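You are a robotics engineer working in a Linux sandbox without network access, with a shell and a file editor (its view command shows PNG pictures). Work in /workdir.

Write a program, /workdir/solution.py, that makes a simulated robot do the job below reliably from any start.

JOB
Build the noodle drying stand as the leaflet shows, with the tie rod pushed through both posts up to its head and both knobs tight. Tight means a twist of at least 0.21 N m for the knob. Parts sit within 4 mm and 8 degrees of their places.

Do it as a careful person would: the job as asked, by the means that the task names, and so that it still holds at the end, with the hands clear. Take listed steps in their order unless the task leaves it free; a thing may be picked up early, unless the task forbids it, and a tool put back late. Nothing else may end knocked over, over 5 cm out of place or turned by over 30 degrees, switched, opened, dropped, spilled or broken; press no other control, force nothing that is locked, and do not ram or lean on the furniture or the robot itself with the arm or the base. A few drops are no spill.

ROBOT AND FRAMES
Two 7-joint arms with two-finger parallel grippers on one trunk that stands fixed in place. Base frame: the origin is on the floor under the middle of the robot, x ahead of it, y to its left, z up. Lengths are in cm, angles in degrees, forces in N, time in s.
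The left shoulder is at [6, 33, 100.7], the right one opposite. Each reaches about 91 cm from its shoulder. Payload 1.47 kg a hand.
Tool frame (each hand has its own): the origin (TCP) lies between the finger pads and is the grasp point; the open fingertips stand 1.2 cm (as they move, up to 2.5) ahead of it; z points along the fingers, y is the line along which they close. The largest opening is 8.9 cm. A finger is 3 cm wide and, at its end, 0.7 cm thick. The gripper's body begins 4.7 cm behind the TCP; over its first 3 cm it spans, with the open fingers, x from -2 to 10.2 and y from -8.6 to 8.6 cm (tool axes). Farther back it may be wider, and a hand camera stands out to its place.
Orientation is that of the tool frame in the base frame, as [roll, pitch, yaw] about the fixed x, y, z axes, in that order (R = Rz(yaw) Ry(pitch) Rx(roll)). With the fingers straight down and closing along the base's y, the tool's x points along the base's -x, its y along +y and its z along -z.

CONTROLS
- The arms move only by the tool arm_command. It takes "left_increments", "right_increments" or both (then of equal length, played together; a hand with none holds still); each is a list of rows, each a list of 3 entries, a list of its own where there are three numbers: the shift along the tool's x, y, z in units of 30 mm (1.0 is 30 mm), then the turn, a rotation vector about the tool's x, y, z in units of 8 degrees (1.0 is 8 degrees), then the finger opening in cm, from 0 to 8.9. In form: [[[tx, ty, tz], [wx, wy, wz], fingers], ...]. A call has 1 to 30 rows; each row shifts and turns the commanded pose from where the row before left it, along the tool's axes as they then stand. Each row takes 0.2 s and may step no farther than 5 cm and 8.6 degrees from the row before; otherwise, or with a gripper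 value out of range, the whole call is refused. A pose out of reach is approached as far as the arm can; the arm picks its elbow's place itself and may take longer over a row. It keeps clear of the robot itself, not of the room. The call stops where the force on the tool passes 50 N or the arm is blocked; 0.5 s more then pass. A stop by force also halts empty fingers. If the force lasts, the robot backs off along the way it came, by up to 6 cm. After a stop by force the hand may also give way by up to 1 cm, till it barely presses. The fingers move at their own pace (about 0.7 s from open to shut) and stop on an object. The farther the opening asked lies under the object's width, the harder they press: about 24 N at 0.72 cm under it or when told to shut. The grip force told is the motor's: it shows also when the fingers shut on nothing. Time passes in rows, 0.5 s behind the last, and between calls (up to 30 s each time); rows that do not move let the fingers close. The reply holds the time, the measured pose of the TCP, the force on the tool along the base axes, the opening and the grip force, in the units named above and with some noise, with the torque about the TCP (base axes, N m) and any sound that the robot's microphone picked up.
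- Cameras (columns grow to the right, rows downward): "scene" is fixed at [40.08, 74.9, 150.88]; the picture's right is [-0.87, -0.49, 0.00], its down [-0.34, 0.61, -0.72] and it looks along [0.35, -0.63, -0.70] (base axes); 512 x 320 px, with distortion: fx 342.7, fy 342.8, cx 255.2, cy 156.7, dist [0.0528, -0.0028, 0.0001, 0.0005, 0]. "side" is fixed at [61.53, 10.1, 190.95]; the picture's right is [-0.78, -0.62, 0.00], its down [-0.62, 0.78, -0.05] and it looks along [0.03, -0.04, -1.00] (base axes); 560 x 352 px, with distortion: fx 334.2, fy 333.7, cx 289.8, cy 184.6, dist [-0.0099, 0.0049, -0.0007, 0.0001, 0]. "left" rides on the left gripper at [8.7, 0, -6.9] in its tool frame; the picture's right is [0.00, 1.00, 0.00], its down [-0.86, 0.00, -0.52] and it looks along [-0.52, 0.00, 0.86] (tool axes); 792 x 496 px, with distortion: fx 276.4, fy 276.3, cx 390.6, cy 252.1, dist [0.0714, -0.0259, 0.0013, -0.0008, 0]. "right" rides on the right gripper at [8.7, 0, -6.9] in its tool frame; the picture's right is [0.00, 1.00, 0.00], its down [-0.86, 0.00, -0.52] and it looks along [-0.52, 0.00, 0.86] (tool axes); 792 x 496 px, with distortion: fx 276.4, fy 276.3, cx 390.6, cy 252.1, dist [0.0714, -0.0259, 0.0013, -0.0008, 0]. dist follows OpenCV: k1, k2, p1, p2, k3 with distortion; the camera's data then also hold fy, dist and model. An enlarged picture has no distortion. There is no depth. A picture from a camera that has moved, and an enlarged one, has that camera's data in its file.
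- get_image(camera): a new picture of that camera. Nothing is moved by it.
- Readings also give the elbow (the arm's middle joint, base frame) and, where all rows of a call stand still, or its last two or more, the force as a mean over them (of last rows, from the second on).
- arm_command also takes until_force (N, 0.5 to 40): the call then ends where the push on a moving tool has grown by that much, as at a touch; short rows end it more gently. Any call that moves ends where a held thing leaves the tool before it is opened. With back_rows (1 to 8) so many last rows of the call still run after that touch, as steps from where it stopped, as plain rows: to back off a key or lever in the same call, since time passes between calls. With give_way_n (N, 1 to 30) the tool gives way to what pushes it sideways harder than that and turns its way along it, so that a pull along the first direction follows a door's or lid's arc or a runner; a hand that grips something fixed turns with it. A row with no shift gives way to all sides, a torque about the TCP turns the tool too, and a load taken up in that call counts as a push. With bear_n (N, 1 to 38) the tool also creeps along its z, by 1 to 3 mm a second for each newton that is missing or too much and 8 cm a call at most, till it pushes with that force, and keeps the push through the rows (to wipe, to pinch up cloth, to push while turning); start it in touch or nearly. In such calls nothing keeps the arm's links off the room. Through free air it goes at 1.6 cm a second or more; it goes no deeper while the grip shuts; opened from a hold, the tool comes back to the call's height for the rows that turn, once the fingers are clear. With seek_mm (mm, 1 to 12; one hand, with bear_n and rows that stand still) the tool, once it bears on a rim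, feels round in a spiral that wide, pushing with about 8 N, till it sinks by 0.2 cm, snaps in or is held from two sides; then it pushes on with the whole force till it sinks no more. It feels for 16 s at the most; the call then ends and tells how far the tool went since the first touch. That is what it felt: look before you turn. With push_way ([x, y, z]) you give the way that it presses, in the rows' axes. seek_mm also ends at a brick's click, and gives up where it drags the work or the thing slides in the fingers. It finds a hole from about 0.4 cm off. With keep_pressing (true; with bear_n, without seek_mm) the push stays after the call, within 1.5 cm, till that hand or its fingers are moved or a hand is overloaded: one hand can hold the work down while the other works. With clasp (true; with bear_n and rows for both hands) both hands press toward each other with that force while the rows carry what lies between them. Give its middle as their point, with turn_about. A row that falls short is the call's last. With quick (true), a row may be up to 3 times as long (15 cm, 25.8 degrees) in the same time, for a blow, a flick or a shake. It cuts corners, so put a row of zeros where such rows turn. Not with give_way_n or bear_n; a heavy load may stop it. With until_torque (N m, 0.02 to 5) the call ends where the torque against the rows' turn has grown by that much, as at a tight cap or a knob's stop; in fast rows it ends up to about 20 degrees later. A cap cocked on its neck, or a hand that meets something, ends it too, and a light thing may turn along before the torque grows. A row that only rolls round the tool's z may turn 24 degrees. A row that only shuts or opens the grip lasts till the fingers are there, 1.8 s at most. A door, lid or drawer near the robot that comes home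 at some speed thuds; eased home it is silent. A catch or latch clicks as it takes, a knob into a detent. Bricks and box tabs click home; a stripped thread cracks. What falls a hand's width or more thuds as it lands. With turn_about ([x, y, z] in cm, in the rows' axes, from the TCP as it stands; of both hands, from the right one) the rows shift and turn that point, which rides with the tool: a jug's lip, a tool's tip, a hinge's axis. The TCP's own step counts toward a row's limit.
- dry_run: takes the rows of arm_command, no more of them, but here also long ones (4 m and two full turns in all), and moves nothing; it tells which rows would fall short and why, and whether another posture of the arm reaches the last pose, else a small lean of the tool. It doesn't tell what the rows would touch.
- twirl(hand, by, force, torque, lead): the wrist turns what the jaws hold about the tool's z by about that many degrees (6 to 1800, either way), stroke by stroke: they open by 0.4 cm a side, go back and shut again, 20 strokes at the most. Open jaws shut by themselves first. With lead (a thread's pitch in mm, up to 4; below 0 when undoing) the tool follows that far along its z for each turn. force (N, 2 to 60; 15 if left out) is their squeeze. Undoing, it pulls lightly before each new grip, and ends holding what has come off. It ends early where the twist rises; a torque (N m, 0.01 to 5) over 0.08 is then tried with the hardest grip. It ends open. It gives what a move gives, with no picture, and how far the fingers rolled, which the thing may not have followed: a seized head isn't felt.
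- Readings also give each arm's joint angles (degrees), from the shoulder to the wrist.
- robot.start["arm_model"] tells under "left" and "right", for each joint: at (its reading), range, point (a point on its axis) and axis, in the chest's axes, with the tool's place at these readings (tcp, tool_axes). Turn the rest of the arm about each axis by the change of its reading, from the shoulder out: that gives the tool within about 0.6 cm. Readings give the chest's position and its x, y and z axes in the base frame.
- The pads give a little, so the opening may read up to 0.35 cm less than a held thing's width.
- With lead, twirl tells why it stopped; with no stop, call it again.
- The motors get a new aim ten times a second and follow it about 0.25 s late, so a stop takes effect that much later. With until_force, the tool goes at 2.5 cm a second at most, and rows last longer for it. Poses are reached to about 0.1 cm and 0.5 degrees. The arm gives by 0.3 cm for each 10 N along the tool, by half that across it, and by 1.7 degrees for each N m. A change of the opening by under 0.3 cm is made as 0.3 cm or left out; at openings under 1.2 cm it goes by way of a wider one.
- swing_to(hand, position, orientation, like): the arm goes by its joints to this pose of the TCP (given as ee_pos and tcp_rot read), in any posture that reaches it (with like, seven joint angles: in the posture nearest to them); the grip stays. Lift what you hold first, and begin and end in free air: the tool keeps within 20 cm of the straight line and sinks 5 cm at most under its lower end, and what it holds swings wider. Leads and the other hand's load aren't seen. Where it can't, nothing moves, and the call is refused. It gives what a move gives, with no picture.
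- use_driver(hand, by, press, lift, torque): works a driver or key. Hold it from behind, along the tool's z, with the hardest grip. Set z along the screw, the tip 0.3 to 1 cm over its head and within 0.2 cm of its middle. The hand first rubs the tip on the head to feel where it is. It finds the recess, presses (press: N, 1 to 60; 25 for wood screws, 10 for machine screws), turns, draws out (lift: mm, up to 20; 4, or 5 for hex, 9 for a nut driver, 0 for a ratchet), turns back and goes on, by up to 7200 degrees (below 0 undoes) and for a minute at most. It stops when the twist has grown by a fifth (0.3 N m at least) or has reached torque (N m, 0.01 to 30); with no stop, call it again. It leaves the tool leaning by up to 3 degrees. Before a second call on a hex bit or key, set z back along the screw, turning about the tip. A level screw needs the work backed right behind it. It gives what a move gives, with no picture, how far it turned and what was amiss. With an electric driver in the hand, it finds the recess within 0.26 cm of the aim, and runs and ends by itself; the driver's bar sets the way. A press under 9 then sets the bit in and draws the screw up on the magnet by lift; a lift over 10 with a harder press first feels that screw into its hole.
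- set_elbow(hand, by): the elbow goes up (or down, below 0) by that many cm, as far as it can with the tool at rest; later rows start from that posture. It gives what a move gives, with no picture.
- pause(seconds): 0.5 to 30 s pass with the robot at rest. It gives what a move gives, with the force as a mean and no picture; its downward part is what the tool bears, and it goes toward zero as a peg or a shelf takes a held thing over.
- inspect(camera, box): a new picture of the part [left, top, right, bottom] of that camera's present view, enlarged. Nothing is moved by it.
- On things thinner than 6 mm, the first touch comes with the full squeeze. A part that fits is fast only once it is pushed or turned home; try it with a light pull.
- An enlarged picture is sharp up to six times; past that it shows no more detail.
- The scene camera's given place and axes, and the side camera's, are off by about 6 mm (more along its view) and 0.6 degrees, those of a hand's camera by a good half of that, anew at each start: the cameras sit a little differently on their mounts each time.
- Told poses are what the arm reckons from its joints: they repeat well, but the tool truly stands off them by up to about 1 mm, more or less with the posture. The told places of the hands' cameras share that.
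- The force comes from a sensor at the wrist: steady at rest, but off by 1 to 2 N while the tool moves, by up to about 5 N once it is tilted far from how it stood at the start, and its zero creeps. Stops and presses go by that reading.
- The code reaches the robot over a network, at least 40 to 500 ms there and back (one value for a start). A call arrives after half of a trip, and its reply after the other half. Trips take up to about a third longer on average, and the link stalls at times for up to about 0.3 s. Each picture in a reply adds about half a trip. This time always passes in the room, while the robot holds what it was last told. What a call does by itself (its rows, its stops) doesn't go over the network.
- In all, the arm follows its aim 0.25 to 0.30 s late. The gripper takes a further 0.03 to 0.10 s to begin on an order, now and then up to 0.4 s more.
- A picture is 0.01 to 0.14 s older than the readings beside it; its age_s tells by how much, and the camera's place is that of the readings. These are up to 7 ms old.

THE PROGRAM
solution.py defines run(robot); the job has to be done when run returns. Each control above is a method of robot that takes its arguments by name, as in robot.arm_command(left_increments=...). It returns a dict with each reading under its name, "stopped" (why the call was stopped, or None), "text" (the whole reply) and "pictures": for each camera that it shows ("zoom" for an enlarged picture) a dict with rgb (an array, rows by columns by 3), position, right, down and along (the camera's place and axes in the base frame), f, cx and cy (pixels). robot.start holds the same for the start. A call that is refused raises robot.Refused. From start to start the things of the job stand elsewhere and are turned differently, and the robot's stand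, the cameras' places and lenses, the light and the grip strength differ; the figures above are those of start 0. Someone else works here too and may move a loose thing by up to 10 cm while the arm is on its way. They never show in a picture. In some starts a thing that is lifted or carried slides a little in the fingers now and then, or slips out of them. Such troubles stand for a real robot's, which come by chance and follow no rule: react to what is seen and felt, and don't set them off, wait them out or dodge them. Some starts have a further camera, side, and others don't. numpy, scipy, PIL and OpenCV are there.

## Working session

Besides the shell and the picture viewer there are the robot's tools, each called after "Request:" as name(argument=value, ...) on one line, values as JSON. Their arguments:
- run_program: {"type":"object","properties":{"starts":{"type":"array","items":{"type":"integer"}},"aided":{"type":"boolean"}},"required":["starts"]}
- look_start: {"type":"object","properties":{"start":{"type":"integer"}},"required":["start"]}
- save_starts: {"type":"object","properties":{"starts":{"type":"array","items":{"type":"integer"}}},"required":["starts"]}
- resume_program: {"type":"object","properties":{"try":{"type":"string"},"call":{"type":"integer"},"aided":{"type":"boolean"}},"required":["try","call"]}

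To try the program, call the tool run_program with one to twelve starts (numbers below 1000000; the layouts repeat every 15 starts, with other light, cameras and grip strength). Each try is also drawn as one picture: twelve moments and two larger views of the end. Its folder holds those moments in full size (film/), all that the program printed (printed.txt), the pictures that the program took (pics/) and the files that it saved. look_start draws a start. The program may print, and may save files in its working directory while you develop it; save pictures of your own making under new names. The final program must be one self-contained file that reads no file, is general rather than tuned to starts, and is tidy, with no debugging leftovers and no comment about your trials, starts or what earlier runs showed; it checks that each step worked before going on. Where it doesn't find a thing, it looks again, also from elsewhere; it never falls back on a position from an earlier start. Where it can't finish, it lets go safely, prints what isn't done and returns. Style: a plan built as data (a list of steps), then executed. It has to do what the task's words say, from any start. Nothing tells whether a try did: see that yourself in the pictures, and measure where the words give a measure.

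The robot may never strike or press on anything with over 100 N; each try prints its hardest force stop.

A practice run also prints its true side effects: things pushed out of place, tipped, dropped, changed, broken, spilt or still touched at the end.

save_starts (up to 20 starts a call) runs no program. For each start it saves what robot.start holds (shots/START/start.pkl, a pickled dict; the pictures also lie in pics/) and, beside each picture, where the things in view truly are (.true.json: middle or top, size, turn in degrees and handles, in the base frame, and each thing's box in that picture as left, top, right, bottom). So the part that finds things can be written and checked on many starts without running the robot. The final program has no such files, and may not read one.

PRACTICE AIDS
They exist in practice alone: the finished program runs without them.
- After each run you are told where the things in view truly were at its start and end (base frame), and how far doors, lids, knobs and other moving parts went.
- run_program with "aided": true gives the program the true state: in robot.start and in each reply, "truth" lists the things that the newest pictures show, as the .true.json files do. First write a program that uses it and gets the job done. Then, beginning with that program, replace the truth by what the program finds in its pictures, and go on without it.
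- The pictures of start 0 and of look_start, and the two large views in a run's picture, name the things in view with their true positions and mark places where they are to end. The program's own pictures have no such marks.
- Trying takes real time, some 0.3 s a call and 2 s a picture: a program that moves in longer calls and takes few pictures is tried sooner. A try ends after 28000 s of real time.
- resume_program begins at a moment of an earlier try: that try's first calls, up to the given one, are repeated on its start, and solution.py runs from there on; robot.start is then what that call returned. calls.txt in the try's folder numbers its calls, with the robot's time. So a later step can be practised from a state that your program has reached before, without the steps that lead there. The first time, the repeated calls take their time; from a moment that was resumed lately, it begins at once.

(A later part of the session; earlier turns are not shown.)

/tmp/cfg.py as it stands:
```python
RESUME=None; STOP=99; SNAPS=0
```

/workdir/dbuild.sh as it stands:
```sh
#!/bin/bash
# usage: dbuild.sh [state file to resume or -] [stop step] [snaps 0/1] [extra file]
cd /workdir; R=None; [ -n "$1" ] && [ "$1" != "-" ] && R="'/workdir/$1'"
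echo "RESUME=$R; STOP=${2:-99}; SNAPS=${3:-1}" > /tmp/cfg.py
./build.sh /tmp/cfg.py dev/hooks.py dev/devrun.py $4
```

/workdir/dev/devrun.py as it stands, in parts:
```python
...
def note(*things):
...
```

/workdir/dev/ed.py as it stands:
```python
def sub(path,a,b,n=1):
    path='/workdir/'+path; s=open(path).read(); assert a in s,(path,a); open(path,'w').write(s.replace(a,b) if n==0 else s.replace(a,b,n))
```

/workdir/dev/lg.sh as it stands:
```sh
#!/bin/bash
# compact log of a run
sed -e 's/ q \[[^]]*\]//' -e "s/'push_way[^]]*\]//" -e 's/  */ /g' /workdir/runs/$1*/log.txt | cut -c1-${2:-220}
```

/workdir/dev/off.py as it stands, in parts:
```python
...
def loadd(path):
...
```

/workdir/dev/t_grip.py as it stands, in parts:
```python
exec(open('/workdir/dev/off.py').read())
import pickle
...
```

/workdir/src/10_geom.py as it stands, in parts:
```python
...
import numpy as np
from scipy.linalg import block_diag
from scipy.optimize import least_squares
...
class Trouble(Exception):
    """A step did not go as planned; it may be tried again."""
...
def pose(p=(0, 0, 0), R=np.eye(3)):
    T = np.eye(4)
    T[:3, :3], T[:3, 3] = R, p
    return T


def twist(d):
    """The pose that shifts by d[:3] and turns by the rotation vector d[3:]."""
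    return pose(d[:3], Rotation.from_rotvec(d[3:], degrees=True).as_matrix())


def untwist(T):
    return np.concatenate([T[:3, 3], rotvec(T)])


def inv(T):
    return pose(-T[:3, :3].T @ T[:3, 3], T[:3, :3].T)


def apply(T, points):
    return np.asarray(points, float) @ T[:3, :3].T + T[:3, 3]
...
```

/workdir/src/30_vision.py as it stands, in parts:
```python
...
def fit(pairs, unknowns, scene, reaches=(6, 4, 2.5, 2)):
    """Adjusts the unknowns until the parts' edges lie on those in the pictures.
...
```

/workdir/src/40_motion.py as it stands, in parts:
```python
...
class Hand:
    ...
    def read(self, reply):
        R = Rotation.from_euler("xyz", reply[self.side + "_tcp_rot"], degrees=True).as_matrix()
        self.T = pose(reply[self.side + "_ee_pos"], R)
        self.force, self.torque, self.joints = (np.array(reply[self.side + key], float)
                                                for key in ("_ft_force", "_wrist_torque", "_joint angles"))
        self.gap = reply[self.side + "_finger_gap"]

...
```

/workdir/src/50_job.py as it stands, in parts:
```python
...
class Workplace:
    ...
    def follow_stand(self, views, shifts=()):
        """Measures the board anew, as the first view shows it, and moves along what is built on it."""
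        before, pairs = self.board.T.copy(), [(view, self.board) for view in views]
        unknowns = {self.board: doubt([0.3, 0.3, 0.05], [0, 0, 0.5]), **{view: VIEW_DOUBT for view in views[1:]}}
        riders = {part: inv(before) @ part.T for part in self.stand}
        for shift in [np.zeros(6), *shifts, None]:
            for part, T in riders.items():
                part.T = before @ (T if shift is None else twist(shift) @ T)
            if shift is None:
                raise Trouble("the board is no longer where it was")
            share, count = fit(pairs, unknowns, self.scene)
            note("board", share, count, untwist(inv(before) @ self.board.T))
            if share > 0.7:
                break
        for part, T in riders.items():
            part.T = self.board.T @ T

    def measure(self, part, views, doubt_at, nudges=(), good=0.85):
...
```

View /workdir/runs/031_start1/film.png

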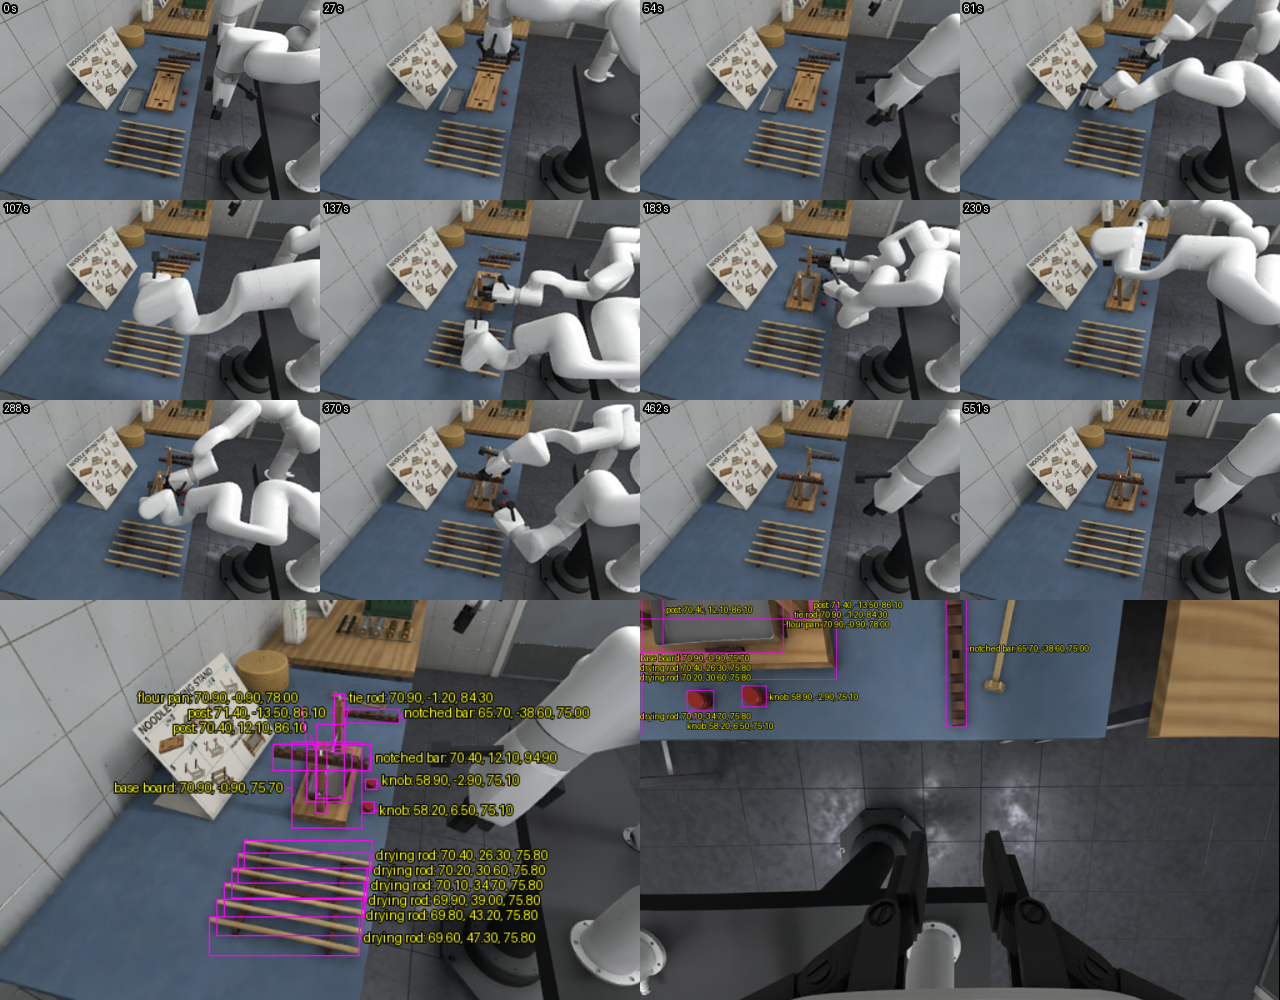

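```bash
cd /workdir && dev/lg.sh 031_start1 230 | grep -v '^ #' | grep -v 'board 0.00' | head -130
```

```text
===== look over the table from call 0 t 0
* cal 0.92 [(array([ 0.1 , -0.04, -0.06, 0.05, 0.08, 0.54]), np.float32(-0.08970952)), (array([-0.03, -0.17, -0.13, -0.09, 0.57, 0.51]), np.float32(-0.09942138))] [70.92 -0.84 76.92 0. 0. 2.05]
* loose [('pan', [86.7, 11.2, 74.0]), ('post', [59.7, -27.4, 75.2]), ('post', [62.1, -21.5, 75.2]), ('tie rod', [56.8, -44.5, 75.9]), ('bar', [65.3, -38.6, 74.1]), ('bar', [71.1, -31.9, 74.0]), ('knob', [58.9, -2.9, 74.0]), ('knob
===== flour pan from call 26 t 54
* measure pan 1.00 134 [-0.08 0.04 0.04 -0. 0. -0.03] | est-true [-0.03 0.04 0.04] flour pan yaw -87.0 tilt 0
* measure pan 1.00 278 [ 0. 0.03 0. -0. 0. 0.03] | est-true [-0.03 0.07 0.04] flour pan yaw -87.0 tilt 0
* board 0.91 414 [-0.03 -0.02 -0.02 -0. 0. 0.03]
* measure pan 1.00 166 [-0.28 -0.07 -0.75 0.89 3.58 -0.3 ] | est-true [-0.07 0.02 -0. ] flour pan yaw -88.0 tilt 5
* aim error [-0.23 -0.09 -0.7 0.96 3.59 -0.21]
* board 0.93 425 [ 0.02 -0.02 0.02 -0. 0. -0.03]
* measure pan 1.00 166 [ 0.08 0. 0.07 0.11 -0.3 -0. ] | est-true [-0.03 -0.04 0.01] flour pan yaw -88.0 tilt 1
* aim error [-0.05 -0.06 -0. 0.05 0.07 -0.22]
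* lowered to -0.03 [-0.01 -0.02 -0.03 0.05 -0.43 -0.21]
* board 0.90 520 [ 0.01 0.03 0.01 -0. 0. 0.01]
* measure pan 0.99 219 [ 0.01 0.02 0.06 -0.15 0.53 0.14] | est-true [0.01 0.06 0.06] flour pan yaw -88.0 tilt 0
* pan lies [-0. 0. 0.03 -0.1 0.1 -0.08]
===== left post from call 53 t 104
* measure post 0.89 237 [ 0.02 -0.01 0.06 0.12 0. 0. ] | est-true [ 0. -0.02 0.05] post yaw -88.0 tilt 90
* measure post 0.90 428 [ 0.03 0.01 -0.02 -0.04 0. 0. ] | est-true [-0.02 -0.01 0.02] post yaw -88.0 tilt 90
* board 0.83 321 [-0.07 0.09 -0.1 -0. 0. -0.01]
* measure post 0.89 265 [ 0.28 0.03 -0.25 0.23 -1.03 0.11] | est-true [-0.05 -0.01 -0.11] post yaw -88.0 tilt 1
* aim error [ 0.25 -0.08 -0.04 0.19 -0.93 0.36]
* lowered to -0.24 [ 0.03 -0.03 -0.24 0.01 -0.04 -0.24]
* board 0.88 415 [ 0.04 -0.04 -0.04 0. -0. 0.06]
* measure post 0.90 293 [-0.03 0.01 0.19 0.13 0.03 -0.46] | est-true [ 0. 0.03 -0.07] post yaw -88.0 tilt 0
* post lies [-0. -0.01 -0.05 0.14 -0.01 -0.7 ]
===== right post from call 78 t 151
* measure post 0.85 222 [ 0.05 -0.1 0.05 0.17 0. 0. ] | est-true [-0.02 -0.08 0.09] post yaw -89.0 tilt 90
* measure post 0.89 419 [ 0.06 0.03 -0.01 -0.03 0. 0. ] | est-true [-0.04 -0.05 0.03] post yaw -89.0 tilt 90
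* board 0.89 258 [0.06 0.07 0.06 0. 0. 0.05]
* measure post 0.90 287 [ 0.03 0.03 0.03 0.12 -0.08 0.03] | est-true [-0.01 0.02 0.01] post yaw -88.0 tilt 0
* aim error [-0.13 0.1 -0.05 0.36 -0.04 0.27]
* lowered to -0.05 [ 0.05 -0.08 -0.05 0.1 -0.18 0.17]
* board 0.92 274 [-0.02 -0.07 0.02 0. 0. -0.03]
* measure post 0.94 378 [ 0. 0.06 -0.03 0.05 0.1 -0.94] | est-true [ 0.04 -0.02 -0.02] post yaw -88.0 tilt 0
* post lies [ 0.05 -0.02 -0.08 0.15 -0.08 -0.77]
===== tie rod through the right post from call 102 t 194
* measure tie rod 0.93 180 [-0.03 -0.26 -0.08 -0.39 -0.09 -0. ] | est-true [-0.13 -0.08 0.13] tie rod yaw -101.0 tilt 90
* measure tie rod 0.75 322 [ 0.11 0.04 0.22 -0.03 0.09 -0. ] | est-true [ 0.09 -0.07 0. ] tie rod yaw -101.0 tilt 90
* board 0.85 394 [ 0.09 -0.04 -0. 0. -0. -0.12]
* measure post 0.87 174 [-0.02 0.03 -0.02 0.13 0.31 0.36] | est-true [ 0.1 -0.01 0.03] post yaw -88.0 tilt 0
* post on board [ -0.02 -12.95 -1.94 0.13 0.31 0.36]
* measure tie rod 0.90 320 [-0.52 0.11 -0.08 0.54 4.24 0. ] | est-true [ 0.07 -0.01 0.05] tie rod yaw 2.0 tilt 86
* aim error [-0.43 0.17 -0.04 0.79 4.33 -0. ]
* board 0.84 429 [-0.05 -0. -0.01 0. -0. 0.06]
* measure post 0.89 207 [-0.02 0.02 -0.03 0.11 0.36 0.39] | est-true [ 0.08 -0.01 0.02] post yaw -88.0 tilt 0
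* post on board [ -0.02 -12.96 -1.95 0.11 0.36 0.39]
* measure tie rod 0.94 339 [-0.01 -0.04 0. -0.08 -0.04 -0.03] | est-true [0.04 0.06 0.02] tie rod yaw 2.0 tilt 90
* aim error [-0.05 0.06 0. 0.22 0.18 0.1 ]
===== tie rod up to its head from call 133 t 258
* board 0.76 309 [-0.02 0.04 -0.03 0. -0. 0.1 ]
* measure tie rod 0.77 165 [ 0.29 0.11 -0.05 0.06 -1.56 0.1 ] | est-true [ 0.04 0.11 -0.04] tie rod yaw 3.0 tilt 91
* tie [ 0.38 -0.05 18.72 -0.42 -1.63 0. ]
* board 0.86 258 [-0.04 0.01 0.03 0. -0. -0.08]
* measure post 0.71 166 [-0.02 0.03 -0. 0.11 0.43 -0.79] | est-true [0.09 0.1 0.04] post yaw -88.0 tilt 0
* post on board [-0.02 13.01 -1.92 0.11 0.43 -0.79]
* measure tie rod 0.80 99 [-0.03 0.05 0.05 0.04 0.19 0. ] | est-true [0.01 0.21 0.04] tie rod yaw 2.0 tilt 89
* aim error [-0.04 -0.04 0.05 -0.21 0.43 -0.12]
* tie [-0.01 0.06 0.5 0.12 0.21 0.03]
* board 0.86 598 [ 0.04 -0.07 0.03 0. -0. -0.04]
* measure post 0.93 198 [ 0.02 -0.03 -0.05 -0.79 0.08 0.43] | est-true [ 0.04 -0.01 0.02] post yaw -88.0 tilt 1
* post on board [ 0.02 -13.01 -1.97 -0.79 0.08 0.43]
* measure tie rod's head 0.73 54 [0.11 0.05 0.06 0.18 0.18 0. ] | est-true [ 0.01 0.13 -0.12] tie rod yaw 2.0 tilt 90
* head gap -0.06
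===== left bar from call 164 t 320
* measure bar 0.80 288 [ 0.11 -0.01 -0.07 -0. 0. -0.06] | est-true [ 0.02 0.06 -0.03] notched bar yaw -93.0 tilt 0
* measure bar 0.79 616 [-0.01 -0.02 0.04 -0. 0. 0.07] | est-true [0.01 0.04 0.01] notched bar yaw -93.0 tilt 0
* board 0.88 327 [-0.07 0.1 0. 0. 0. 0.01]
* measure post 0.91 154 [ 0. -0.01 -0.03 3.06 0.15 -0.35] | est-true [-0.03 0.01 0.03] post yaw -88.0 tilt 3
* post on board [ 0. 12.97 -1.95 3.06 0.15 -0.35]
* measure bar 0.72 484 [ 0.08 -0.19 -0.15 -0.24 -0.04 -0.16] | est-true [-0.03 0.01 -0. ] notched bar yaw -88.0 tilt 0
* board 0.91 337 [-0.02 -0.04 0. -0. 0. -0.02]
* measure post 0.76 147 [ 0.01 -0.02 -0.02 2.11 -0.68 0.25] | est-true [-0.21 0.14 0.05] post yaw -88.0 tilt 3
* post on board [ 0.01 12.96 -1.94 2.11 -0.68 0.25]
* measure bar 0.77 517 [ 0.01 0.12 0.16 0.42 -0.03 0.12] | est-true [-0.04 0.01 -0.03] notched bar yaw -88.0 tilt 0
* aim error [ 0.19 -0.1 0.06 0.17 0.03 -0.04]
* lowered to 1.82 [ 0.01 0.01 1.82 0.31 -0.17 0.01]
* board 0.93 344 [-0.02 0.05 -0. 0. 0. 0.02]
* measure post 0.73 139 [ 0. -0.02 -0.04 2.77 -0.07 0.15] | est-true [-0.12 0.07 0.02] post yaw -88.0 tilt 3
* post on board [ 0. 12.96 -1.96 2.77 -0.07 0.15]
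* measure bar 0.75 505 [-0.09 0.03 -0.01 0.09 0.02 -0.12] | est-true [-0.07 0.04 -0.03] notched bar yaw -88.0 tilt 0
* aim error [-0.25 0.25 -0.01 0.4 -0.15 -0.03]
* lowered to 0.07 [ 0.08 0.02 0.07 0.12 -0.45 -0.01]
* board 0.90 380 [ 0.01 -0.02 0. -0. 0. 0.01]
* measure bar 0.80 635 [-0. 0.01 -0.03 0.51 0.46 0.01] | est-true [-0.05 0.04 -0.02] notched bar yaw -88.0 tilt 0
* bar on board [-0.04 12.93 16.98 0.56 0.01 -0.07]
* measure bar 0.82 636 [ 0. -0. 0. -0.02 0. 0. ] | est-true [-0.05 0.04 -0.02] notched bar yaw -88.0 tilt 0
* bar lies [-0.03 -0.05 -0.07 0.55 0.01 -0.07]
===== right bar from call 198 t 384
* measure bar 0.80 292 [ 0.07 -0.03 -0.09 -0. 0. -0.12] | est-true [ 0.02 0.08 -0.03] notched bar yaw -87.0 tilt 0
* measure bar 0.79 620 [-0.01 -0.03 0.05 -0. 0. 0.03] | est-true [0.01 0.05 0.02] notched bar yaw -87.0 tilt 0
* board 0.89 397 [ 0.05 -0.07 0.01 0. -0. 0.06]
* measure post 0.78 243 [-0.01 0.01 -0.03 -2.43 0.2 -0.25] | est-true [-0. 0.07 0.04] post yaw -88.0 tilt 3
* post on board [ -0.01 -12.98 -1.95 -2.43 0.2 -0.25]
* measure bar 0.75 482 [ 0.07 0.11 0.04 0.43 -0.17 0.17] | est-true [-0.03 0.03 -0.03] notched bar yaw -88.0 tilt 0
* board 0.88 362 [-0.01 0.02 0.03 0. -0. 0.01]
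* measure post 0.79 202 [ 0. 0. 0. -2.03 1.31 -0.2 ] | est-true [0.23 0.02 0.08] post yaw -88.0 tilt 3
* post on board [ 0. -12.99 -1.91 -2.03 1.31 -0.2 ]
* measure bar 0.77 525 [-0.05 -0.03 -0.09 0.16 0.19 -0.1 ] | est-true [-0.03 0. 0.03] notched bar yaw -88.0 tilt 0
* aim error [-0.5 0.19 0.03 0.37 0.12 0.12]
* board 0.87 354 [ 0.01 -0.01 -0.05 0. -0. -0.06]
* measure post 0.85 209 [ 0. 0.01 0.01 -2.05 1.37 -0.24] | est-true [ 0.23 -0.02 -0.08] post yaw -88.0 tilt 3
* post on board [ 0.01 -13.04 -1.85 -2.05 1.37 -0.24]
* measure bar 0.78 527 [ 0. -0.01 0.03 -0.25 -0.09 0.02] | est-true [-0.05 -0. 0.02] notched bar yaw -88.0 tilt 0
* aim error [-0.05 0.11 0.3 0.13 0.14 0.2 ]
* lowered to 3.64 [ 0.05 0.06 3.58 0.13 -0.36 0.2 ]
* board 0.88 326 [-0.05 0.05 -0.18 -0. 0. -0.21]
* measure post 0.83 146 [ 0.01 0.02 -0. -2.58 0.71 -0.13] | est-true [ 0.05 0.03 -0.8 ] post yaw -88.0 tilt 3
* post on board [ 0.02 -13.27 -1.65 -2.58 0.71 -0.13]
* measure bar 0.76 518 [ 0.04 -0.02 -0.09 -0.03 -0.24 -0.03] | est-true [ 0.03 0.04 -0.06] notched bar yaw -88.0 tilt 0
* aim error [ 0.33 -0.14 1.14 0.03 0. -0.1 ]
* board 0.44 170 [-0.61 -0.44 0.01 -0. 0. 0.18]
!!!!! trouble at call 229 the board is no longer where it was | follow_stand:916 < look:1044 < aim:1080 < lower:1094 < fit_bar:1239 < carry_out:1589
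* board 0.27 204 [ 0.06 0.08 -0.14 0. 0. -0.36]
* board 0.27 210 [ 0.06 0.15 -0.11 -0. 0. -0.22]
* board 0.36 252 [-2.47 0.15 -0.05 0. -0. -0.08]
* board 0.26 189 [ 0.02 -1.21 -0.04 0. 0. 0.78]
* board 0.30 226 [ 0.02 1.74 -0.01 -0. 0. -0.01]
* board 0.34 267 [ 2.66 0.06 -0.08 0. 0. 0.01]
* board 0.38 264 [-2.45 -1.23 -0.04 -0. 0. -0.1 ]
* board 0.37 257 [-2.49 1.75 -0.01 -0. -0. -0.06]
* board 0.35 274 [ 2.67 -1.33 -0.03 -0. 0. 0.01]
* board 0.36 280 [ 2.67 1.7 0. -0. 0. 0.01]
* board 0.24 175 [-4.03 -0.14 0.01 -0. -0. -0.84]
* board 0.19 138 [ 0.11 -2.98 -0.04 -0. 0. 1.35]
* board 0.26 196 [ 0.09 3.16 -0.03 0. 0. -0.47]
* board 0.35 266 [ 2.67 0.03 -0.05 0. 0. -0.02]
* board 0.28 201 [-4. -1.24 -0. -0. 0. -0.61]
* board 0.28 201 [-3.98 1.8 0.01 -0. -0. -0.55]
* board 0.32 218 [-2.44 -3.11 -0.03 -0. -0. -0.1 ]
```

```bash
cd /workdir && dev/lg.sh 031_start1 250 | awk '/===== right bar/{p=1} p' | grep -v 'board 0.[0-4]' | head -75; ls runs/031_start1 | tr '\n' ' '
```

```text
===== right bar from call 198 t 384
 #199 390s swing l [ 48.01 -2.94 108.07] f [ 0.6 0.6 -0.1] tq [-0.02 -0.03 -0.14] gap 0.0 
 #200 392s arm_c l [47.98 -2.95 96.43] f [ 1.1 0.7 -0.3] tq [-0.03 -0.04 -0.19] gap 0.0 3 
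 #201 395s swing r [ 64.58 -46.55 108.06] f [ 0.2 -0.2 -0.2] tq [0.05 0.01 0.01] gap 3.43 
 #202 398s arm_c r [ 64.62 -46.65 85.21] f [ 0.1 -0.3 -0.2] tq [0.05 0.02 0.02] gap 3.43 6 
* measure bar 0.80 292 [ 0.07 -0.03 -0.09 -0. 0. -0.12] | est-true [ 0.02 0.08 -0.03] notched bar yaw -87.0 tilt 0
 #204 400s arm_c r [ 64.33 -38.73 81.17] f [ 0.1 -0.2 -0.1] tq [0.05 0.01 0. ] gap 3.43 3 
* measure bar 0.79 620 [-0.01 -0.03 0.05 -0. 0. 0.03] | est-true [0.01 0.05 0.02] notched bar yaw -87.0 tilt 0
 #206 401s arm_c r [ 64.33 -38.68 79.62] f [ 0.1 -0.4 -0.2] tq [0.07 0.01 0.02] gap 3.43 1 
 #207 403s arm_c r [ 64.27 -38.61 77.16] f [ 0.4 -0.2 -0.3] tq [0.05 0.02 0.02] gap 3.43 5 {'until_force': 5} 
 #208 404s arm_c r [ 64.29 -38.61 77.18] f [ 0.3 -0.2 0.2] tq [ 0.06 -0.01 0.03] gap 2.4 1 
 #209 406s arm_c r [ 64.28 -38.65 81.19] f [ 0.1 -0.4 -0.9] tq [0.07 0. 0.03] gap 2.4 3 
 #210 408s arm_c r [ 70.2 -17.52 102.09] f [ 0.3 -0.4 -1.3] tq [ 0.08 -0.04 0.04] gap 2.4 8 
* board 0.89 397 [ 0.05 -0.07 0.01 0. -0. 0.06]
* measure post 0.78 243 [-0.01 0.01 -0.03 -2.43 0.2 -0.25] | est-true [-0. 0.07 0.04] post yaw -88.0 tilt 3
* post on board [ -0.01 -12.98 -1.95 -2.43 0.2 -0.25]
* measure bar 0.75 482 [ 0.07 0.11 0.04 0.43 -0.17 0.17] | est-true [-0.03 0.03 -0.03] notched bar yaw -88.0 tilt 0
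 #213 412s arm_c r [ 70.27 -12.94 102.07] f [ 0.4 -0.6 -0.7] tq [0.08 0.05 0.04] gap 2.4 2 
 #214 413s arm_c r [ 70.24 -12.81 100.94] f [ 0.1 -0.3 -0.9] tq [ 0.05 -0.01 0.03] gap 2.4 1 
* board 0.88 362 [-0.01 0.02 0.03 0. -0. 0.01]
* measure post 0.79 202 [ 0. 0. 0. -2.03 1.31 -0.2 ] | est-true [0.23 0.02 0.08] post yaw -88.0 tilt 3
* post on board [ 0. -12.99 -1.91 -2.03 1.31 -0.2 ]
* measure bar 0.77 525 [-0.05 -0.03 -0.09 0.16 0.19 -0.1 ] | est-true [-0.03 0. 0.03] notched bar yaw -88.0 tilt 0
* aim error [-0.5 0.19 0.03 0.37 0.12 0.12]
 #217 417s arm_c r [ 70.72 -12.91 100.9 ] f [ 0.1 -0.4 -0.8] tq [0.07 0. 0.02] gap 2.4 1 
* board 0.87 354 [ 0.01 -0.01 -0.05 0. -0. -0.06]
* measure post 0.85 209 [ 0. 0.01 0.01 -2.05 1.37 -0.24] | est-true [ 0.23 -0.02 -0.08] post yaw -88.0 tilt 3
* post on board [ 0.01 -13.04 -1.85 -2.05 1.37 -0.24]
* measure bar 0.78 527 [ 0. -0.01 0.03 -0.25 -0.09 0.02] | est-true [-0.05 -0. 0.02] notched bar yaw -88.0 tilt 0
* aim error [-0.05 0.11 0.3 0.13 0.14 0.2 ]
 #220 420s arm_c r [ 70.75 -13.06 100.53] f [ 0.1 -0.3 -0.8] tq [0.06 0.02 0.03] gap 2.4 1 
 #221 422s arm_c r [ 70.7 -13.09 100.48] f [ 0.2 -0.2 0.3] tq [ 0.05 0.03 -0.01] gap 2.4 17 {'until_force': 5} ["stopped in row 4 (right hand): the force on the tool changed by as much as was asked; the commanded pose now lies on the row's line, as f
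* lowered to 3.64 [ 0.05 0.06 3.58 0.13 -0.36 0.2 ]
 #222 423s arm_c r [ 70.77 -12.94 100.52] f [ 0.2 -0.6 -0.8] tq [0.1 0.01 0.05] gap 2.4 1 
* board 0.88 326 [-0.05 0.05 -0.18 -0. 0. -0.21]
* measure post 0.83 146 [ 0.01 0.02 -0. -2.58 0.71 -0.13] | est-true [ 0.05 0.03 -0.8 ] post yaw -88.0 tilt 3
* post on board [ 0.02 -13.27 -1.65 -2.58 0.71 -0.13]
* measure bar 0.76 518 [ 0.04 -0.02 -0.09 -0.03 -0.24 -0.03] | est-true [ 0.03 0.04 -0.06] notched bar yaw -88.0 tilt 0
* aim error [ 0.33 -0.14 1.14 0.03 0. -0.1 ]
 #225 426s arm_c r [ 70.6 -12.83 100.47] f [ 0.4 -0.8 14.3] tq [ 0.06 -0.1 0.02] gap 2.4 1 
 #226 427s arm_c r [ 70.21 -12.77 98.2 ] f [-0.5 -0.6 5.5] tq [ 0. -0.12 0.02] gap 2.4 1 
 #227 428s arm_c r [ 70.39 -12.8 98.47] f [ 0.2 -0.2 -0.9] tq [0.06 0.01 0.02] gap 2.4 1 
!!!!! trouble at call 229 the board is no longer where it was | follow_stand:916 < look:1044 < aim:1080 < lower:1094 < fit_bar:1239 < carry_out:1589
 #230 434s swing l [ 42.03 37.95 110. ] f [ 0.5 0.5 -0.3] tq [-0.06 0.05 -0.04] gap 0.0 
 #231 439s arm_c r [ 64.34 -38.55 79.78] f [ 0.3 -0.1 -0.9] tq [0.05 0.01 0.01] gap 2.4 21 
 #232 442s arm_c r [ 64.4 -38.66 77.17] f [-0.2 -0.3 1.7] tq [ 0.08 -0.28 0.04] gap 2.4 11 {'until_force': 5} 
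 #233 443s arm_c r [ 64.36 -38.54 77.06] f [ 0.3 -0.2 -0.2] tq [0.05 0.01 0.01] gap 3.17 1 
 #234 446s arm_c r [ 62.01 -38.57 82.6 ] f [-0.1 -0.4 -0.3] tq [ 0.09 -0.01 0.03] gap 3.17 12 {'until_force': 8} 
 #235 449s arm_c r [ 62.16 -38.47 107.94] f [ 0.2 -0.1 -0.2] tq [0.04 0.02 0. ] gap 3.17 7 
 #236 451s swing r [ 41.98 -37.94 110.01] f [-0.1 0.1 -0.3] tq [-0.01 -0.03 -0.01] gap 3.17 
 #237 453s swing l [ 63.04 32.95 108.09] f [0.6 0.9 0. ] tq [-0.12 0.06 -0.09] gap 0.0 
 #239 456s swing l [ 63.02 8.07 108.04] f [ 0.8 0.7 -0.2] tq [-0.08 0.08 -0.07] gap 0.0 
 #241 459s swing l [ 42.09 37.93 110.02] f [0.2 0.4 0.1] tq [-0.03 0.02 -0.03] gap 0.0 
 #242 462s swing r [ 62.9 -33.07 108.04] f [-0.1 -0.1 -0.3] tq [ 0.04 -0.02 0. ] gap 3.17 
 #244 464s swing r [ 62.95 -7.97 108.02] f [ 0.1 -0.1 -0.5] tq [0.04 0. 0. ] gap 3.17 
 #246 467s swing r [ 41.88 -38.11 110.07] f [-0.2 0. -0.4] tq [ 0.02 -0.04 -0.01] gap 3.17 
!!!!! trouble at call 246 the board is no longer where it was | follow_stand:916 < take_another_look:1160 < carry_out:1585
 #247 484s swing l [ 62.98 33.03 108.08] f [ 0.5 0.2 -0.2] tq [-0.01 0.05 -0.04] gap 0.0 
 #249 486s swing l [ 62.95 7.91 108.1 ] f [0.4 0. 0.1] tq [-0.01 0.06 -0.05] gap 0.0 
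 #251 489s swing l [ 42.06 37.98 110.01] f [ 0.6 0.1 -0.1] tq [ 0. 0.08 -0.03] gap 0.0 
 #252 491s swing r [ 62.99 -32.99 108.1 ] f [ 0.2 0. -0.4] tq [ 0. 0. -0.02] gap 3.17 
 #254 494s swing r [ 62.89 -8. 108. ] f [-0.2 0.2 -0.3] tq [ 0.01 -0.03 -0.03] gap 3.17 
 #256 497s swing r [ 42.1 -38.01 109.93] f [-0.2 -0.1 -0.3] tq [ 0.02 -0.03 -0.01] gap 3.17 
!!!!! trouble at call 256 the board is no longer where it was | follow_stand:916 < take_another_look:1160 < carry_out:1585
 #257 513s swing l [ 63.1 32.89 108.15] f [0.7 0. 0. ] tq [ 0.01 0.06 -0.04] gap 0.0 
 #259 516s swing l [ 62.97 8.07 108.13] f [ 0.8 0.7 -0.3] tq [-0.07 0.08 -0.08] gap 0.0 
 #261 519s swing l [ 42.09 38.03 110.03] f [ 0.8 0.5 -0.1] tq [-0.04 0.11 -0.05] gap 0.0 
 #262 522s swing r [ 62.95 -33.1 108.04] f [-0.1 -0.2 -0.3] tq [ 0.03 -0.04 0. ] gap 3.17 
 #264 525s swing r [ 63.03 -8.14 108.07] f [-0.3 -0.1 -0.4] tq [ 0.02 -0.07 -0.01] gap 3.17 
 #266 528s swing r [ 42. -38. 110.] f [-0.3 0.1 -0.3] tq [-0.01 -0.05 -0.03] gap 3.17 
!!!!! trouble at call 266 the board is no longer where it was | follow_stand:916 < take_another_look:1160 < carry_out:1585
 #267 536s swing l [ 63.02 32.98 107.99] f [ 0.5 0.4 -0.1] tq [-0.04 0.06 -0.06] gap 0.0 
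 #269 539s swing l [ 62.95 8.1 108.02] f [ 0.6 0.4 -0.3] tq [-0.03 0.06 -0.06] gap 0.0 
 #271 542s swing l [ 42.05 37.94 110.06] f [1. 0.7 0. ] tq [-0.07 0.14 -0.06] gap 0.0 
 #272 544s swing r [ 63.02 -32.92 108.07] f [-0.2 -0.3 -0.3] tq [ 0.05 -0.04 0.01] gap 3.17 
calls.txt dbg_031_pan.pkl dbg_033_pan.pkl dbg_041_pan.pkl dbg_044_pan.pkl dbg_049_pan.pkl dbg_058_post.pkl dbg_060_post.pkl dbg_068_post.pkl dbg_074_post.pkl dbg_083_post.pkl dbg_085_post.pkl dbg_093_post.pkl dbg_098_post.pkl dbg_107_tierod.pkl dbg_109_tierod.pkl dbg_117_post.pkl dbg_117_tierod.pkl dbg_120_post.pkl dbg_120_tierod.pkl dbg_138_tierod.pkl dbg_146_post.pkl dbg_146_tierod.pkl dbg_162_post.pkl dbg_162_tierodshead.pkl dbg_169_bar.pkl dbg_171_bar.pkl dbg_178_bar.pkl dbg_178_post.pkl dbg_182_bar.pkl dbg_182_post.pkl dbg_187_bar.pkl dbg_187_post.pkl dbg_194_bar.pkl dbg_203_bar.pkl dbg_205_bar.pkl dbg_212_bar.pkl dbg_212_post.pkl dbg_216_bar.pkl dbg_216_post.pkl dbg_219_bar.pkl dbg_219_post.pkl dbg_224_bar.pkl dbg_224_post.pkl film film.png log.txt pics printed.txt solution.py state_026.pkl state_053.pkl state_078.pkl state_102.pkl state_133.pkl state_164.pkl state_198.pkl 
```

```bash
cd /workdir && sed -n 215,232p runs/031_start1/calls.txt | cut -c1-400; ls runs/031_start1/pics | tail -40 | tr '\n' ' '; python3 - <<'EOF'
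exec(open('dev/off.py').read())
for n in ('216_post','219_post','224_post'):
    V,S,p,t=loadd(f'runs/031_start1/dbg_{n}.pkl')
    print(n,[(x['name'],x['centre'],x['tilt']) for x in t if x['name'] in('post','notched bar','base board','tie rod')])
    print([ (v.side, v.tools['right'][:3,3]) for v in V], S[0].T[:3,3], p.T[:3,3])
EOF
```

```text
215 413.4 s get_image
216 413.8 s get_image
217 416.6 s arm_command
218 416.8 s get_image
219 417.2 s get_image
220 420.1 s arm_command
221 421.7 s arm_command
222 422.7 s arm_command
223 422.9 s get_image
224 423.4 s get_image
225 426.2 s arm_command
226 427.2 s arm_command
227 428.2 s arm_command
228 428.4 s get_image
229 428.8 s get_image
230 433.5 s swing_to
231 438.7 s arm_command
232 441.7 s arm_command
262_right.json 262_right.png 263_left.json 263_left.png 267_right.json 267_right.png 268_left.json 268_left.png 278_left.json 278_left.png 280_left.json 280_left.png 284_right.json 284_right.png 286_right.json 286_right.png 289_left.json 289_left.png 292_left.json 292_left.png 295_right.json 295_right.png 297_right.json 297_right.png 301_left.json 301_left.png 303_left.json 303_left.png 306_right.json 306_right.png 308_right.json 308_right.png 311_left.json 311_left.png 313_left.json 313_left.png 317_right.json 317_right.png 319_right.json 319_right.png 216_post [('base board', [70.9, -0.9, 75.7], 0), ('post', [70.4, 12.1, 86.1], 0), ('notched bar', [70.4, 12.1, 94.9], 0), ('post', [71.4, -13.4, 86.1], 3), ('notched bar', [71.4, -12.8, 98.7], 0), ('tie rod', [70.9, -1.1, 84.4], 90)]
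[('right', array([ 70.24, -12.81, 100.94])), ('left', array([ 70.24, -12.81, 100.94]))] [70.895 -0.811 76.933] [ 71.384 -13.787  75.02 ]
219_post [('base board', [70.9, -0.9, 75.7], 0), ('post', [70.4, 12.1, 86.1], 0), ('notched bar', [70.4, 12.1, 94.9], 0), ('post', [71.4, -13.4, 86.1], 3), ('notched bar', [71.9, -12.9, 98.7], 0), ('tie rod', [70.9, -1.1, 84.4], 90)]
[('right', array([ 70.72, -12.91, 100.9 ])), ('left', array([ 70.72, -12.91, 100.9 ]))] [70.901 -0.825 76.885] [ 71.378 -13.822  75.003]
224_post [('base board', [70.9, -0.9, 75.7], 0), ('post', [70.4, 12.1, 86.1], 0), ('notched bar', [70.4, 12.1, 94.9], 0), ('post', [71.4, -13.4, 86.1], 3), ('notched bar', [71.9, -13.0, 98.3], 0), ('tie rod', [70.9, -1.1, 84.4], 90)]
[('right', array([ 70.77, -12.94, 100.52])), ('left', array([ 70.77, -12.94, 100.52]))] [70.853 -0.774 76.703] [ 71.299 -13.88   74.921]
```

```bash
cd /workdir && python3 - <<'EOF'
exec(open('dev/off.py').read())
for n in ('117_post','178_post','212_post','216_post','219_post','224_post'):
    V,S,p,t=loadd(f'runs/031_start1/dbg_{n}.pkl')
    print(n,np.linalg.svd(S[0].T[:3,:3])[1]-1)
EOF
python3 - <<'EOF'
import sys; sys.path.insert(0,'/workdir/dev')
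from ed import sub
sub('src/10_geom.py','''def inv(T):
    return pose(-T[:3, :3].T @ T[:3, 3], T[:3, :3].T)


''','')
sub('src/10_geom.py','from scipy.linalg import block_diag','from numpy.linalg import inv\nfrom scipy.linalg import block_diag')
EOF
dev/lg.sh 031_start2 230 | grep -v '^ #' | grep -v 'board 0.[0-4]' | awk '/===== left bar/{p=1} p' | head -70
```

```text
117_post [ 0.  0. -0.]
178_post [ 0.  0. -0.]
212_post [ 0.     0.    -0.001]
216_post [ 0.001  0.    -0.003]
219_post [ 0.006  0.002 -0.015]
224_post [ 0.032  0.012 -0.073]
===== left bar from call 164 t 351
* measure bar 0.79 281 [ 0.06 -0.02 -0.02 -0. 0. -0.1 ] | est-true [-0.05 0.08 0.01] notched bar yaw -91.0 tilt 0
* measure bar 0.81 630 [-0.02 -0.01 0.02 -0. -0. 0.03] | est-true [-0.07 0.08 0.03] notched bar yaw -91.0 tilt 0
* board 0.94 330 [-0.04 -0. -0.01 0. -0. 0.03]
* measure post 0.92 149 [ 0.01 0. -0.02 0.09 0.05 -0.47] | est-true [0.03 0.07 0.03] post yaw -87.0 tilt 0
* post on board [ 0.01 12.98 -1.94 0.09 0.05 -0.47]
* measure bar 0.77 518 [ 0.02 -0.15 -0.08 -0.12 0.03 -0.1 ] | est-true [ 0.01 0.04 -0.03] notched bar yaw -87.0 tilt 0
* board 0.95 334 [-0.02 -0.03 0.02 -0. -0. -0.03]
* measure post 0.91 168 [ 0.01 0.01 -0.02 0. -0.02 -0.47] | est-true [0.02 0.06 0.04] post yaw -87.0 tilt 0
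* post on board [ 0.01 12.99 -1.94 0. -0.02 -0.47]
* measure bar 0.80 533 [-0.03 0.05 0.02 0.1 0.04 0.14] | est-true [-0.08 -0.03 -0.04] notched bar yaw -87.0 tilt 0
* aim error [ 0. 0.01 0.05 -0.1 0.27 -0.06]
* lowered to -0.05 [ 0.07 0.06 -0.05 0.11 -0.63 -0.05]
* board 0.93 392 [-0.01 -0. 0.01 0. -0. -0.01]
* measure bar 0.81 643 [ 0.02 0.03 0.03 -0.25 0.64 -0.15] | est-true [-0.08 -0.03 0.01] notched bar yaw -87.0 tilt 0
* bar on board [ 0.03 13. 17.02 -0.06 0. -0.13]
* measure bar 0.82 635 [-0. -0. 0. -0.07 0. 0. ] | est-true [-0.08 -0.03 0.01] notched bar yaw -87.0 tilt 0
* bar lies [ 0.03 0.01 -0.03 -0.13 0.01 -0.13]
===== right bar from call 192 t 413
* measure bar 0.83 300 [ 0.06 -0.03 -0.05 -0. 0. -0.12] | est-true [-0.06 0.1 0.01] notched bar yaw -91.0 tilt 0
* measure bar 0.83 642 [-0.02 -0.02 0.03 -0. 0. 0.08] | est-true [-0.08 0.08 0.04] notched bar yaw -91.0 tilt 0
* board 0.91 405 [ 0.04 0.02 -0.02 -0. -0. 0.13]
* measure post 0.90 257 [-0.01 -0.02 -0.01 0.22 0.1 -0.15] | est-true [-0.09 0.08 0.04] post yaw -87.0 tilt 0
* post on board [ -0.01 -13. -1.93 0.22 0.1 -0.15]
* measure bar 0.79 518 [-0.03 0.02 -0.04 0.21 -0.06 -0.02] | est-true [-0.01 -0.01 -0.04] notched bar yaw -87.0 tilt 0
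* board 0.90 362 [ 0.01 -0.01 0.04 0. -0. -0.01]
* measure post 0.87 252 [-0. -0.01 0. 0.07 -0.28 -0.2 ] | est-true [-0.15 0.11 0.09] post yaw -87.0 tilt 0
* post on board [ -0. -12.98 -1.91 0.07 -0.28 -0.2 ]
* measure bar 0.79 539 [ 0. 0.03 0.08 -0.03 0. 0.03] | est-true [-0.04 0.03 0. ] notched bar yaw -87.0 tilt 0
* aim error [ 0.16 -0.07 0.05 0.12 0.24 0.2 ]
* lowered to 0.03 [ 0.08 -0.04 0.03 0.26 -0.06 0.25]
* board 0.89 409 [ 0. 0. -0.02 -0. -0. -0.05]
* measure bar 0.83 809 [ 0.02 -0.01 -0.01 0.08 0.04 0.02] | est-true [0.01 0.08 0.01] notched bar yaw -87.0 tilt 0
* bar on board [ 0. -13.03 16.98 0.34 -0.02 0.26]
* measure bar 0.83 810 [ 0. 0. -0. 0.02 0. -0. ] | est-true [0.01 0.08 0.01] notched bar yaw -87.0 tilt 0
* bar lies [ 0. -0.05 -0.07 0.36 -0.02 0.26]
===== left knob on its stud from call 220 t 469
* measure knob 0.87 122 [-0.02 0.05 -0.01 0. -0. -0. ] | est-true [0.02 0.08 0.04] knob yaw -92.0 tilt 0
* measure knob 0.87 229 [ 0.01 -0. 0.01 0. -0. -0. ] | est-true [0.01 0.07 0.05] knob yaw -92.0 tilt 0
* board 0.98 354 [-0.05 0.19 0.05 0. -0. -0.3 ]
* measure bar 0.89 480 [-0.04 0.05 0.28 0.11 -0.28 -1.35] | est-true [0.02 0.05 0.05] notched bar yaw -89.0 tilt 0
* bar on board [-0.01 12.95 16.82 -0.03 -0.28 -1.48]
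* board 0.99 286 [ 0.01 0.1 0.17 -0. -0. 0.03]
* measure bar 0.65 204 [-0.07 0.07 0.98 -0.25 0.14 -0. ] | est-true [-0.04 -0.01 0.1 ] notched bar yaw -89.0 tilt 0
* bar on board [-0.08 12.62 16.03 -0.28 -0.14 -1.48]
* measure knob 0.84 192 [ 0.04 0.05 -0.08 -0.29 0.24 -0.01] | est-true [0.02 0.14 0.06] knob yaw -24.0 tilt 0
* aim error [ 0.01 0.14 0.13 -0.39 0.08 0.26]
* lowered to 0.02 [ 0.07 0.05 0.01 0.18 0.07 -0.23]
===== left knob tight from call 249 t 538
* board 0.87 236 [ 0.3 0.6 -0.05 0. 0. -0.04]
* measure bar 0.00 0 [ 0. 0. 0. 0. 0. -0.] | est-true [ 0.21 -0.52 3.7 ] post yaw -89.0 tilt 0
!!!!! trouble at call 252 the bar is not seen where it should be | measure:934 < measure_upright:1057 < look:1046 < tighten_knob:1481 < carry_out:1589
* board 1.00 4 [ 0.05 2.49 0. -0. 0. 0.05]
* stock knob 0.78 99 | est-true [-0.02 0.06 0.07] knob yaw -119.0 tilt 0
* stock rod 0.99 332 | est-true [-0.07 0.06 0.01] drying rod yaw -89.0 tilt 90
* stock rod 1.00 83 | est-true [-0.1 0.05 -0.02] drying rod yaw -89.0 tilt 90
* stock rod 0.99 89 | est-true [-0.09 0.05 -0.02] drying rod yaw -89.0 tilt 90
* stock rod 0.98 395 | est-true [-0.07 0.06 0.04] drying rod yaw -89.0 tilt 90
* stock rod 0.97 460 | est-true [-0.05 0.09 -0.01] drying rod yaw -89.0 tilt 90
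* stock rod 0.94 425 | est-true [-0.06 0.08 0. ] drying rod yaw -89.0 tilt 90
* loose [('knob', [58.6, -6.0, 74.1]), ('rod', [73.7, 28.7, 75.8]), ('rod', [73.9, 20.2, 75.8]), ('rod', [73.8, 24.5, 75.8]), ('rod', [73.6, 33.0, 75.8]), ('rod', [73.4, 41.3, 75.8]), ('rod', [73.5, 37.2, 75.8])]
===== left knob tight from call 266 t 572
!!!!! trouble at call 267 the left hand has no clear way to [70.1 9.5 86.3] | move:794 < travel:812 < tighten_knob:1479 < carry_out:1589
!!!!! trouble at call 279 the board is no longer where it was | follow_stand:916 < take_another_look:1160 < carry_out:1585
!!!!! trouble at call 291 the board is no longer where it was | follow_stand:916 < take_another_look:1160 < carry_out:1585
!!!!! trouble at call 305 the board is no longer where it was | follow_stand:916 < take_another_look:1160 < carry_out:1585
```

```bash
cd /workdir && python3 - <<'EOF'
import sys; sys.path.insert(0,'/workdir/dev')
from ed import sub
sub('src/50_job.py','''        riders = {part: inv(before) @ part.T for part in self.stand}
        for shift in [np.zeros(6), *shifts, None]:
            for part, T in riders.items():
                part.T = before @ (T if shift is None else twist(shift) @ T)
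            if shift is None:
                raise Trouble("the board is no longer where it was")
            share, count = fit(pairs, unknowns, self.scene)
            note("board", share, count, untwist(inv(before) @ self.board.T))
            if share > 0.7:
                break
        for part, T in riders.items():
            part.T = self.board.T @ T
''','''        for shift in [np.zeros(6), *shifts]:
            self.set_stand(before @ twist(shift))
            start = self.board.T
            share, count = fit(pairs, unknowns, self.scene)
            found, self.board.T = self.board.T, start
            note("board", share, count, untwist(inv(before) @ found))
            if share > 0.7 and count > 60:
                return self.set_stand(found)
        self.set_stand(before)
        raise Trouble("the board is no longer where it was")

    def set_stand(self, T):
        motion = T @ inv(self.board.T)
        for part in self.stand:
            part.T = motion @ part.T
''')
EOF
./dbuild.sh - 99 0
```

```text
(no output)
```

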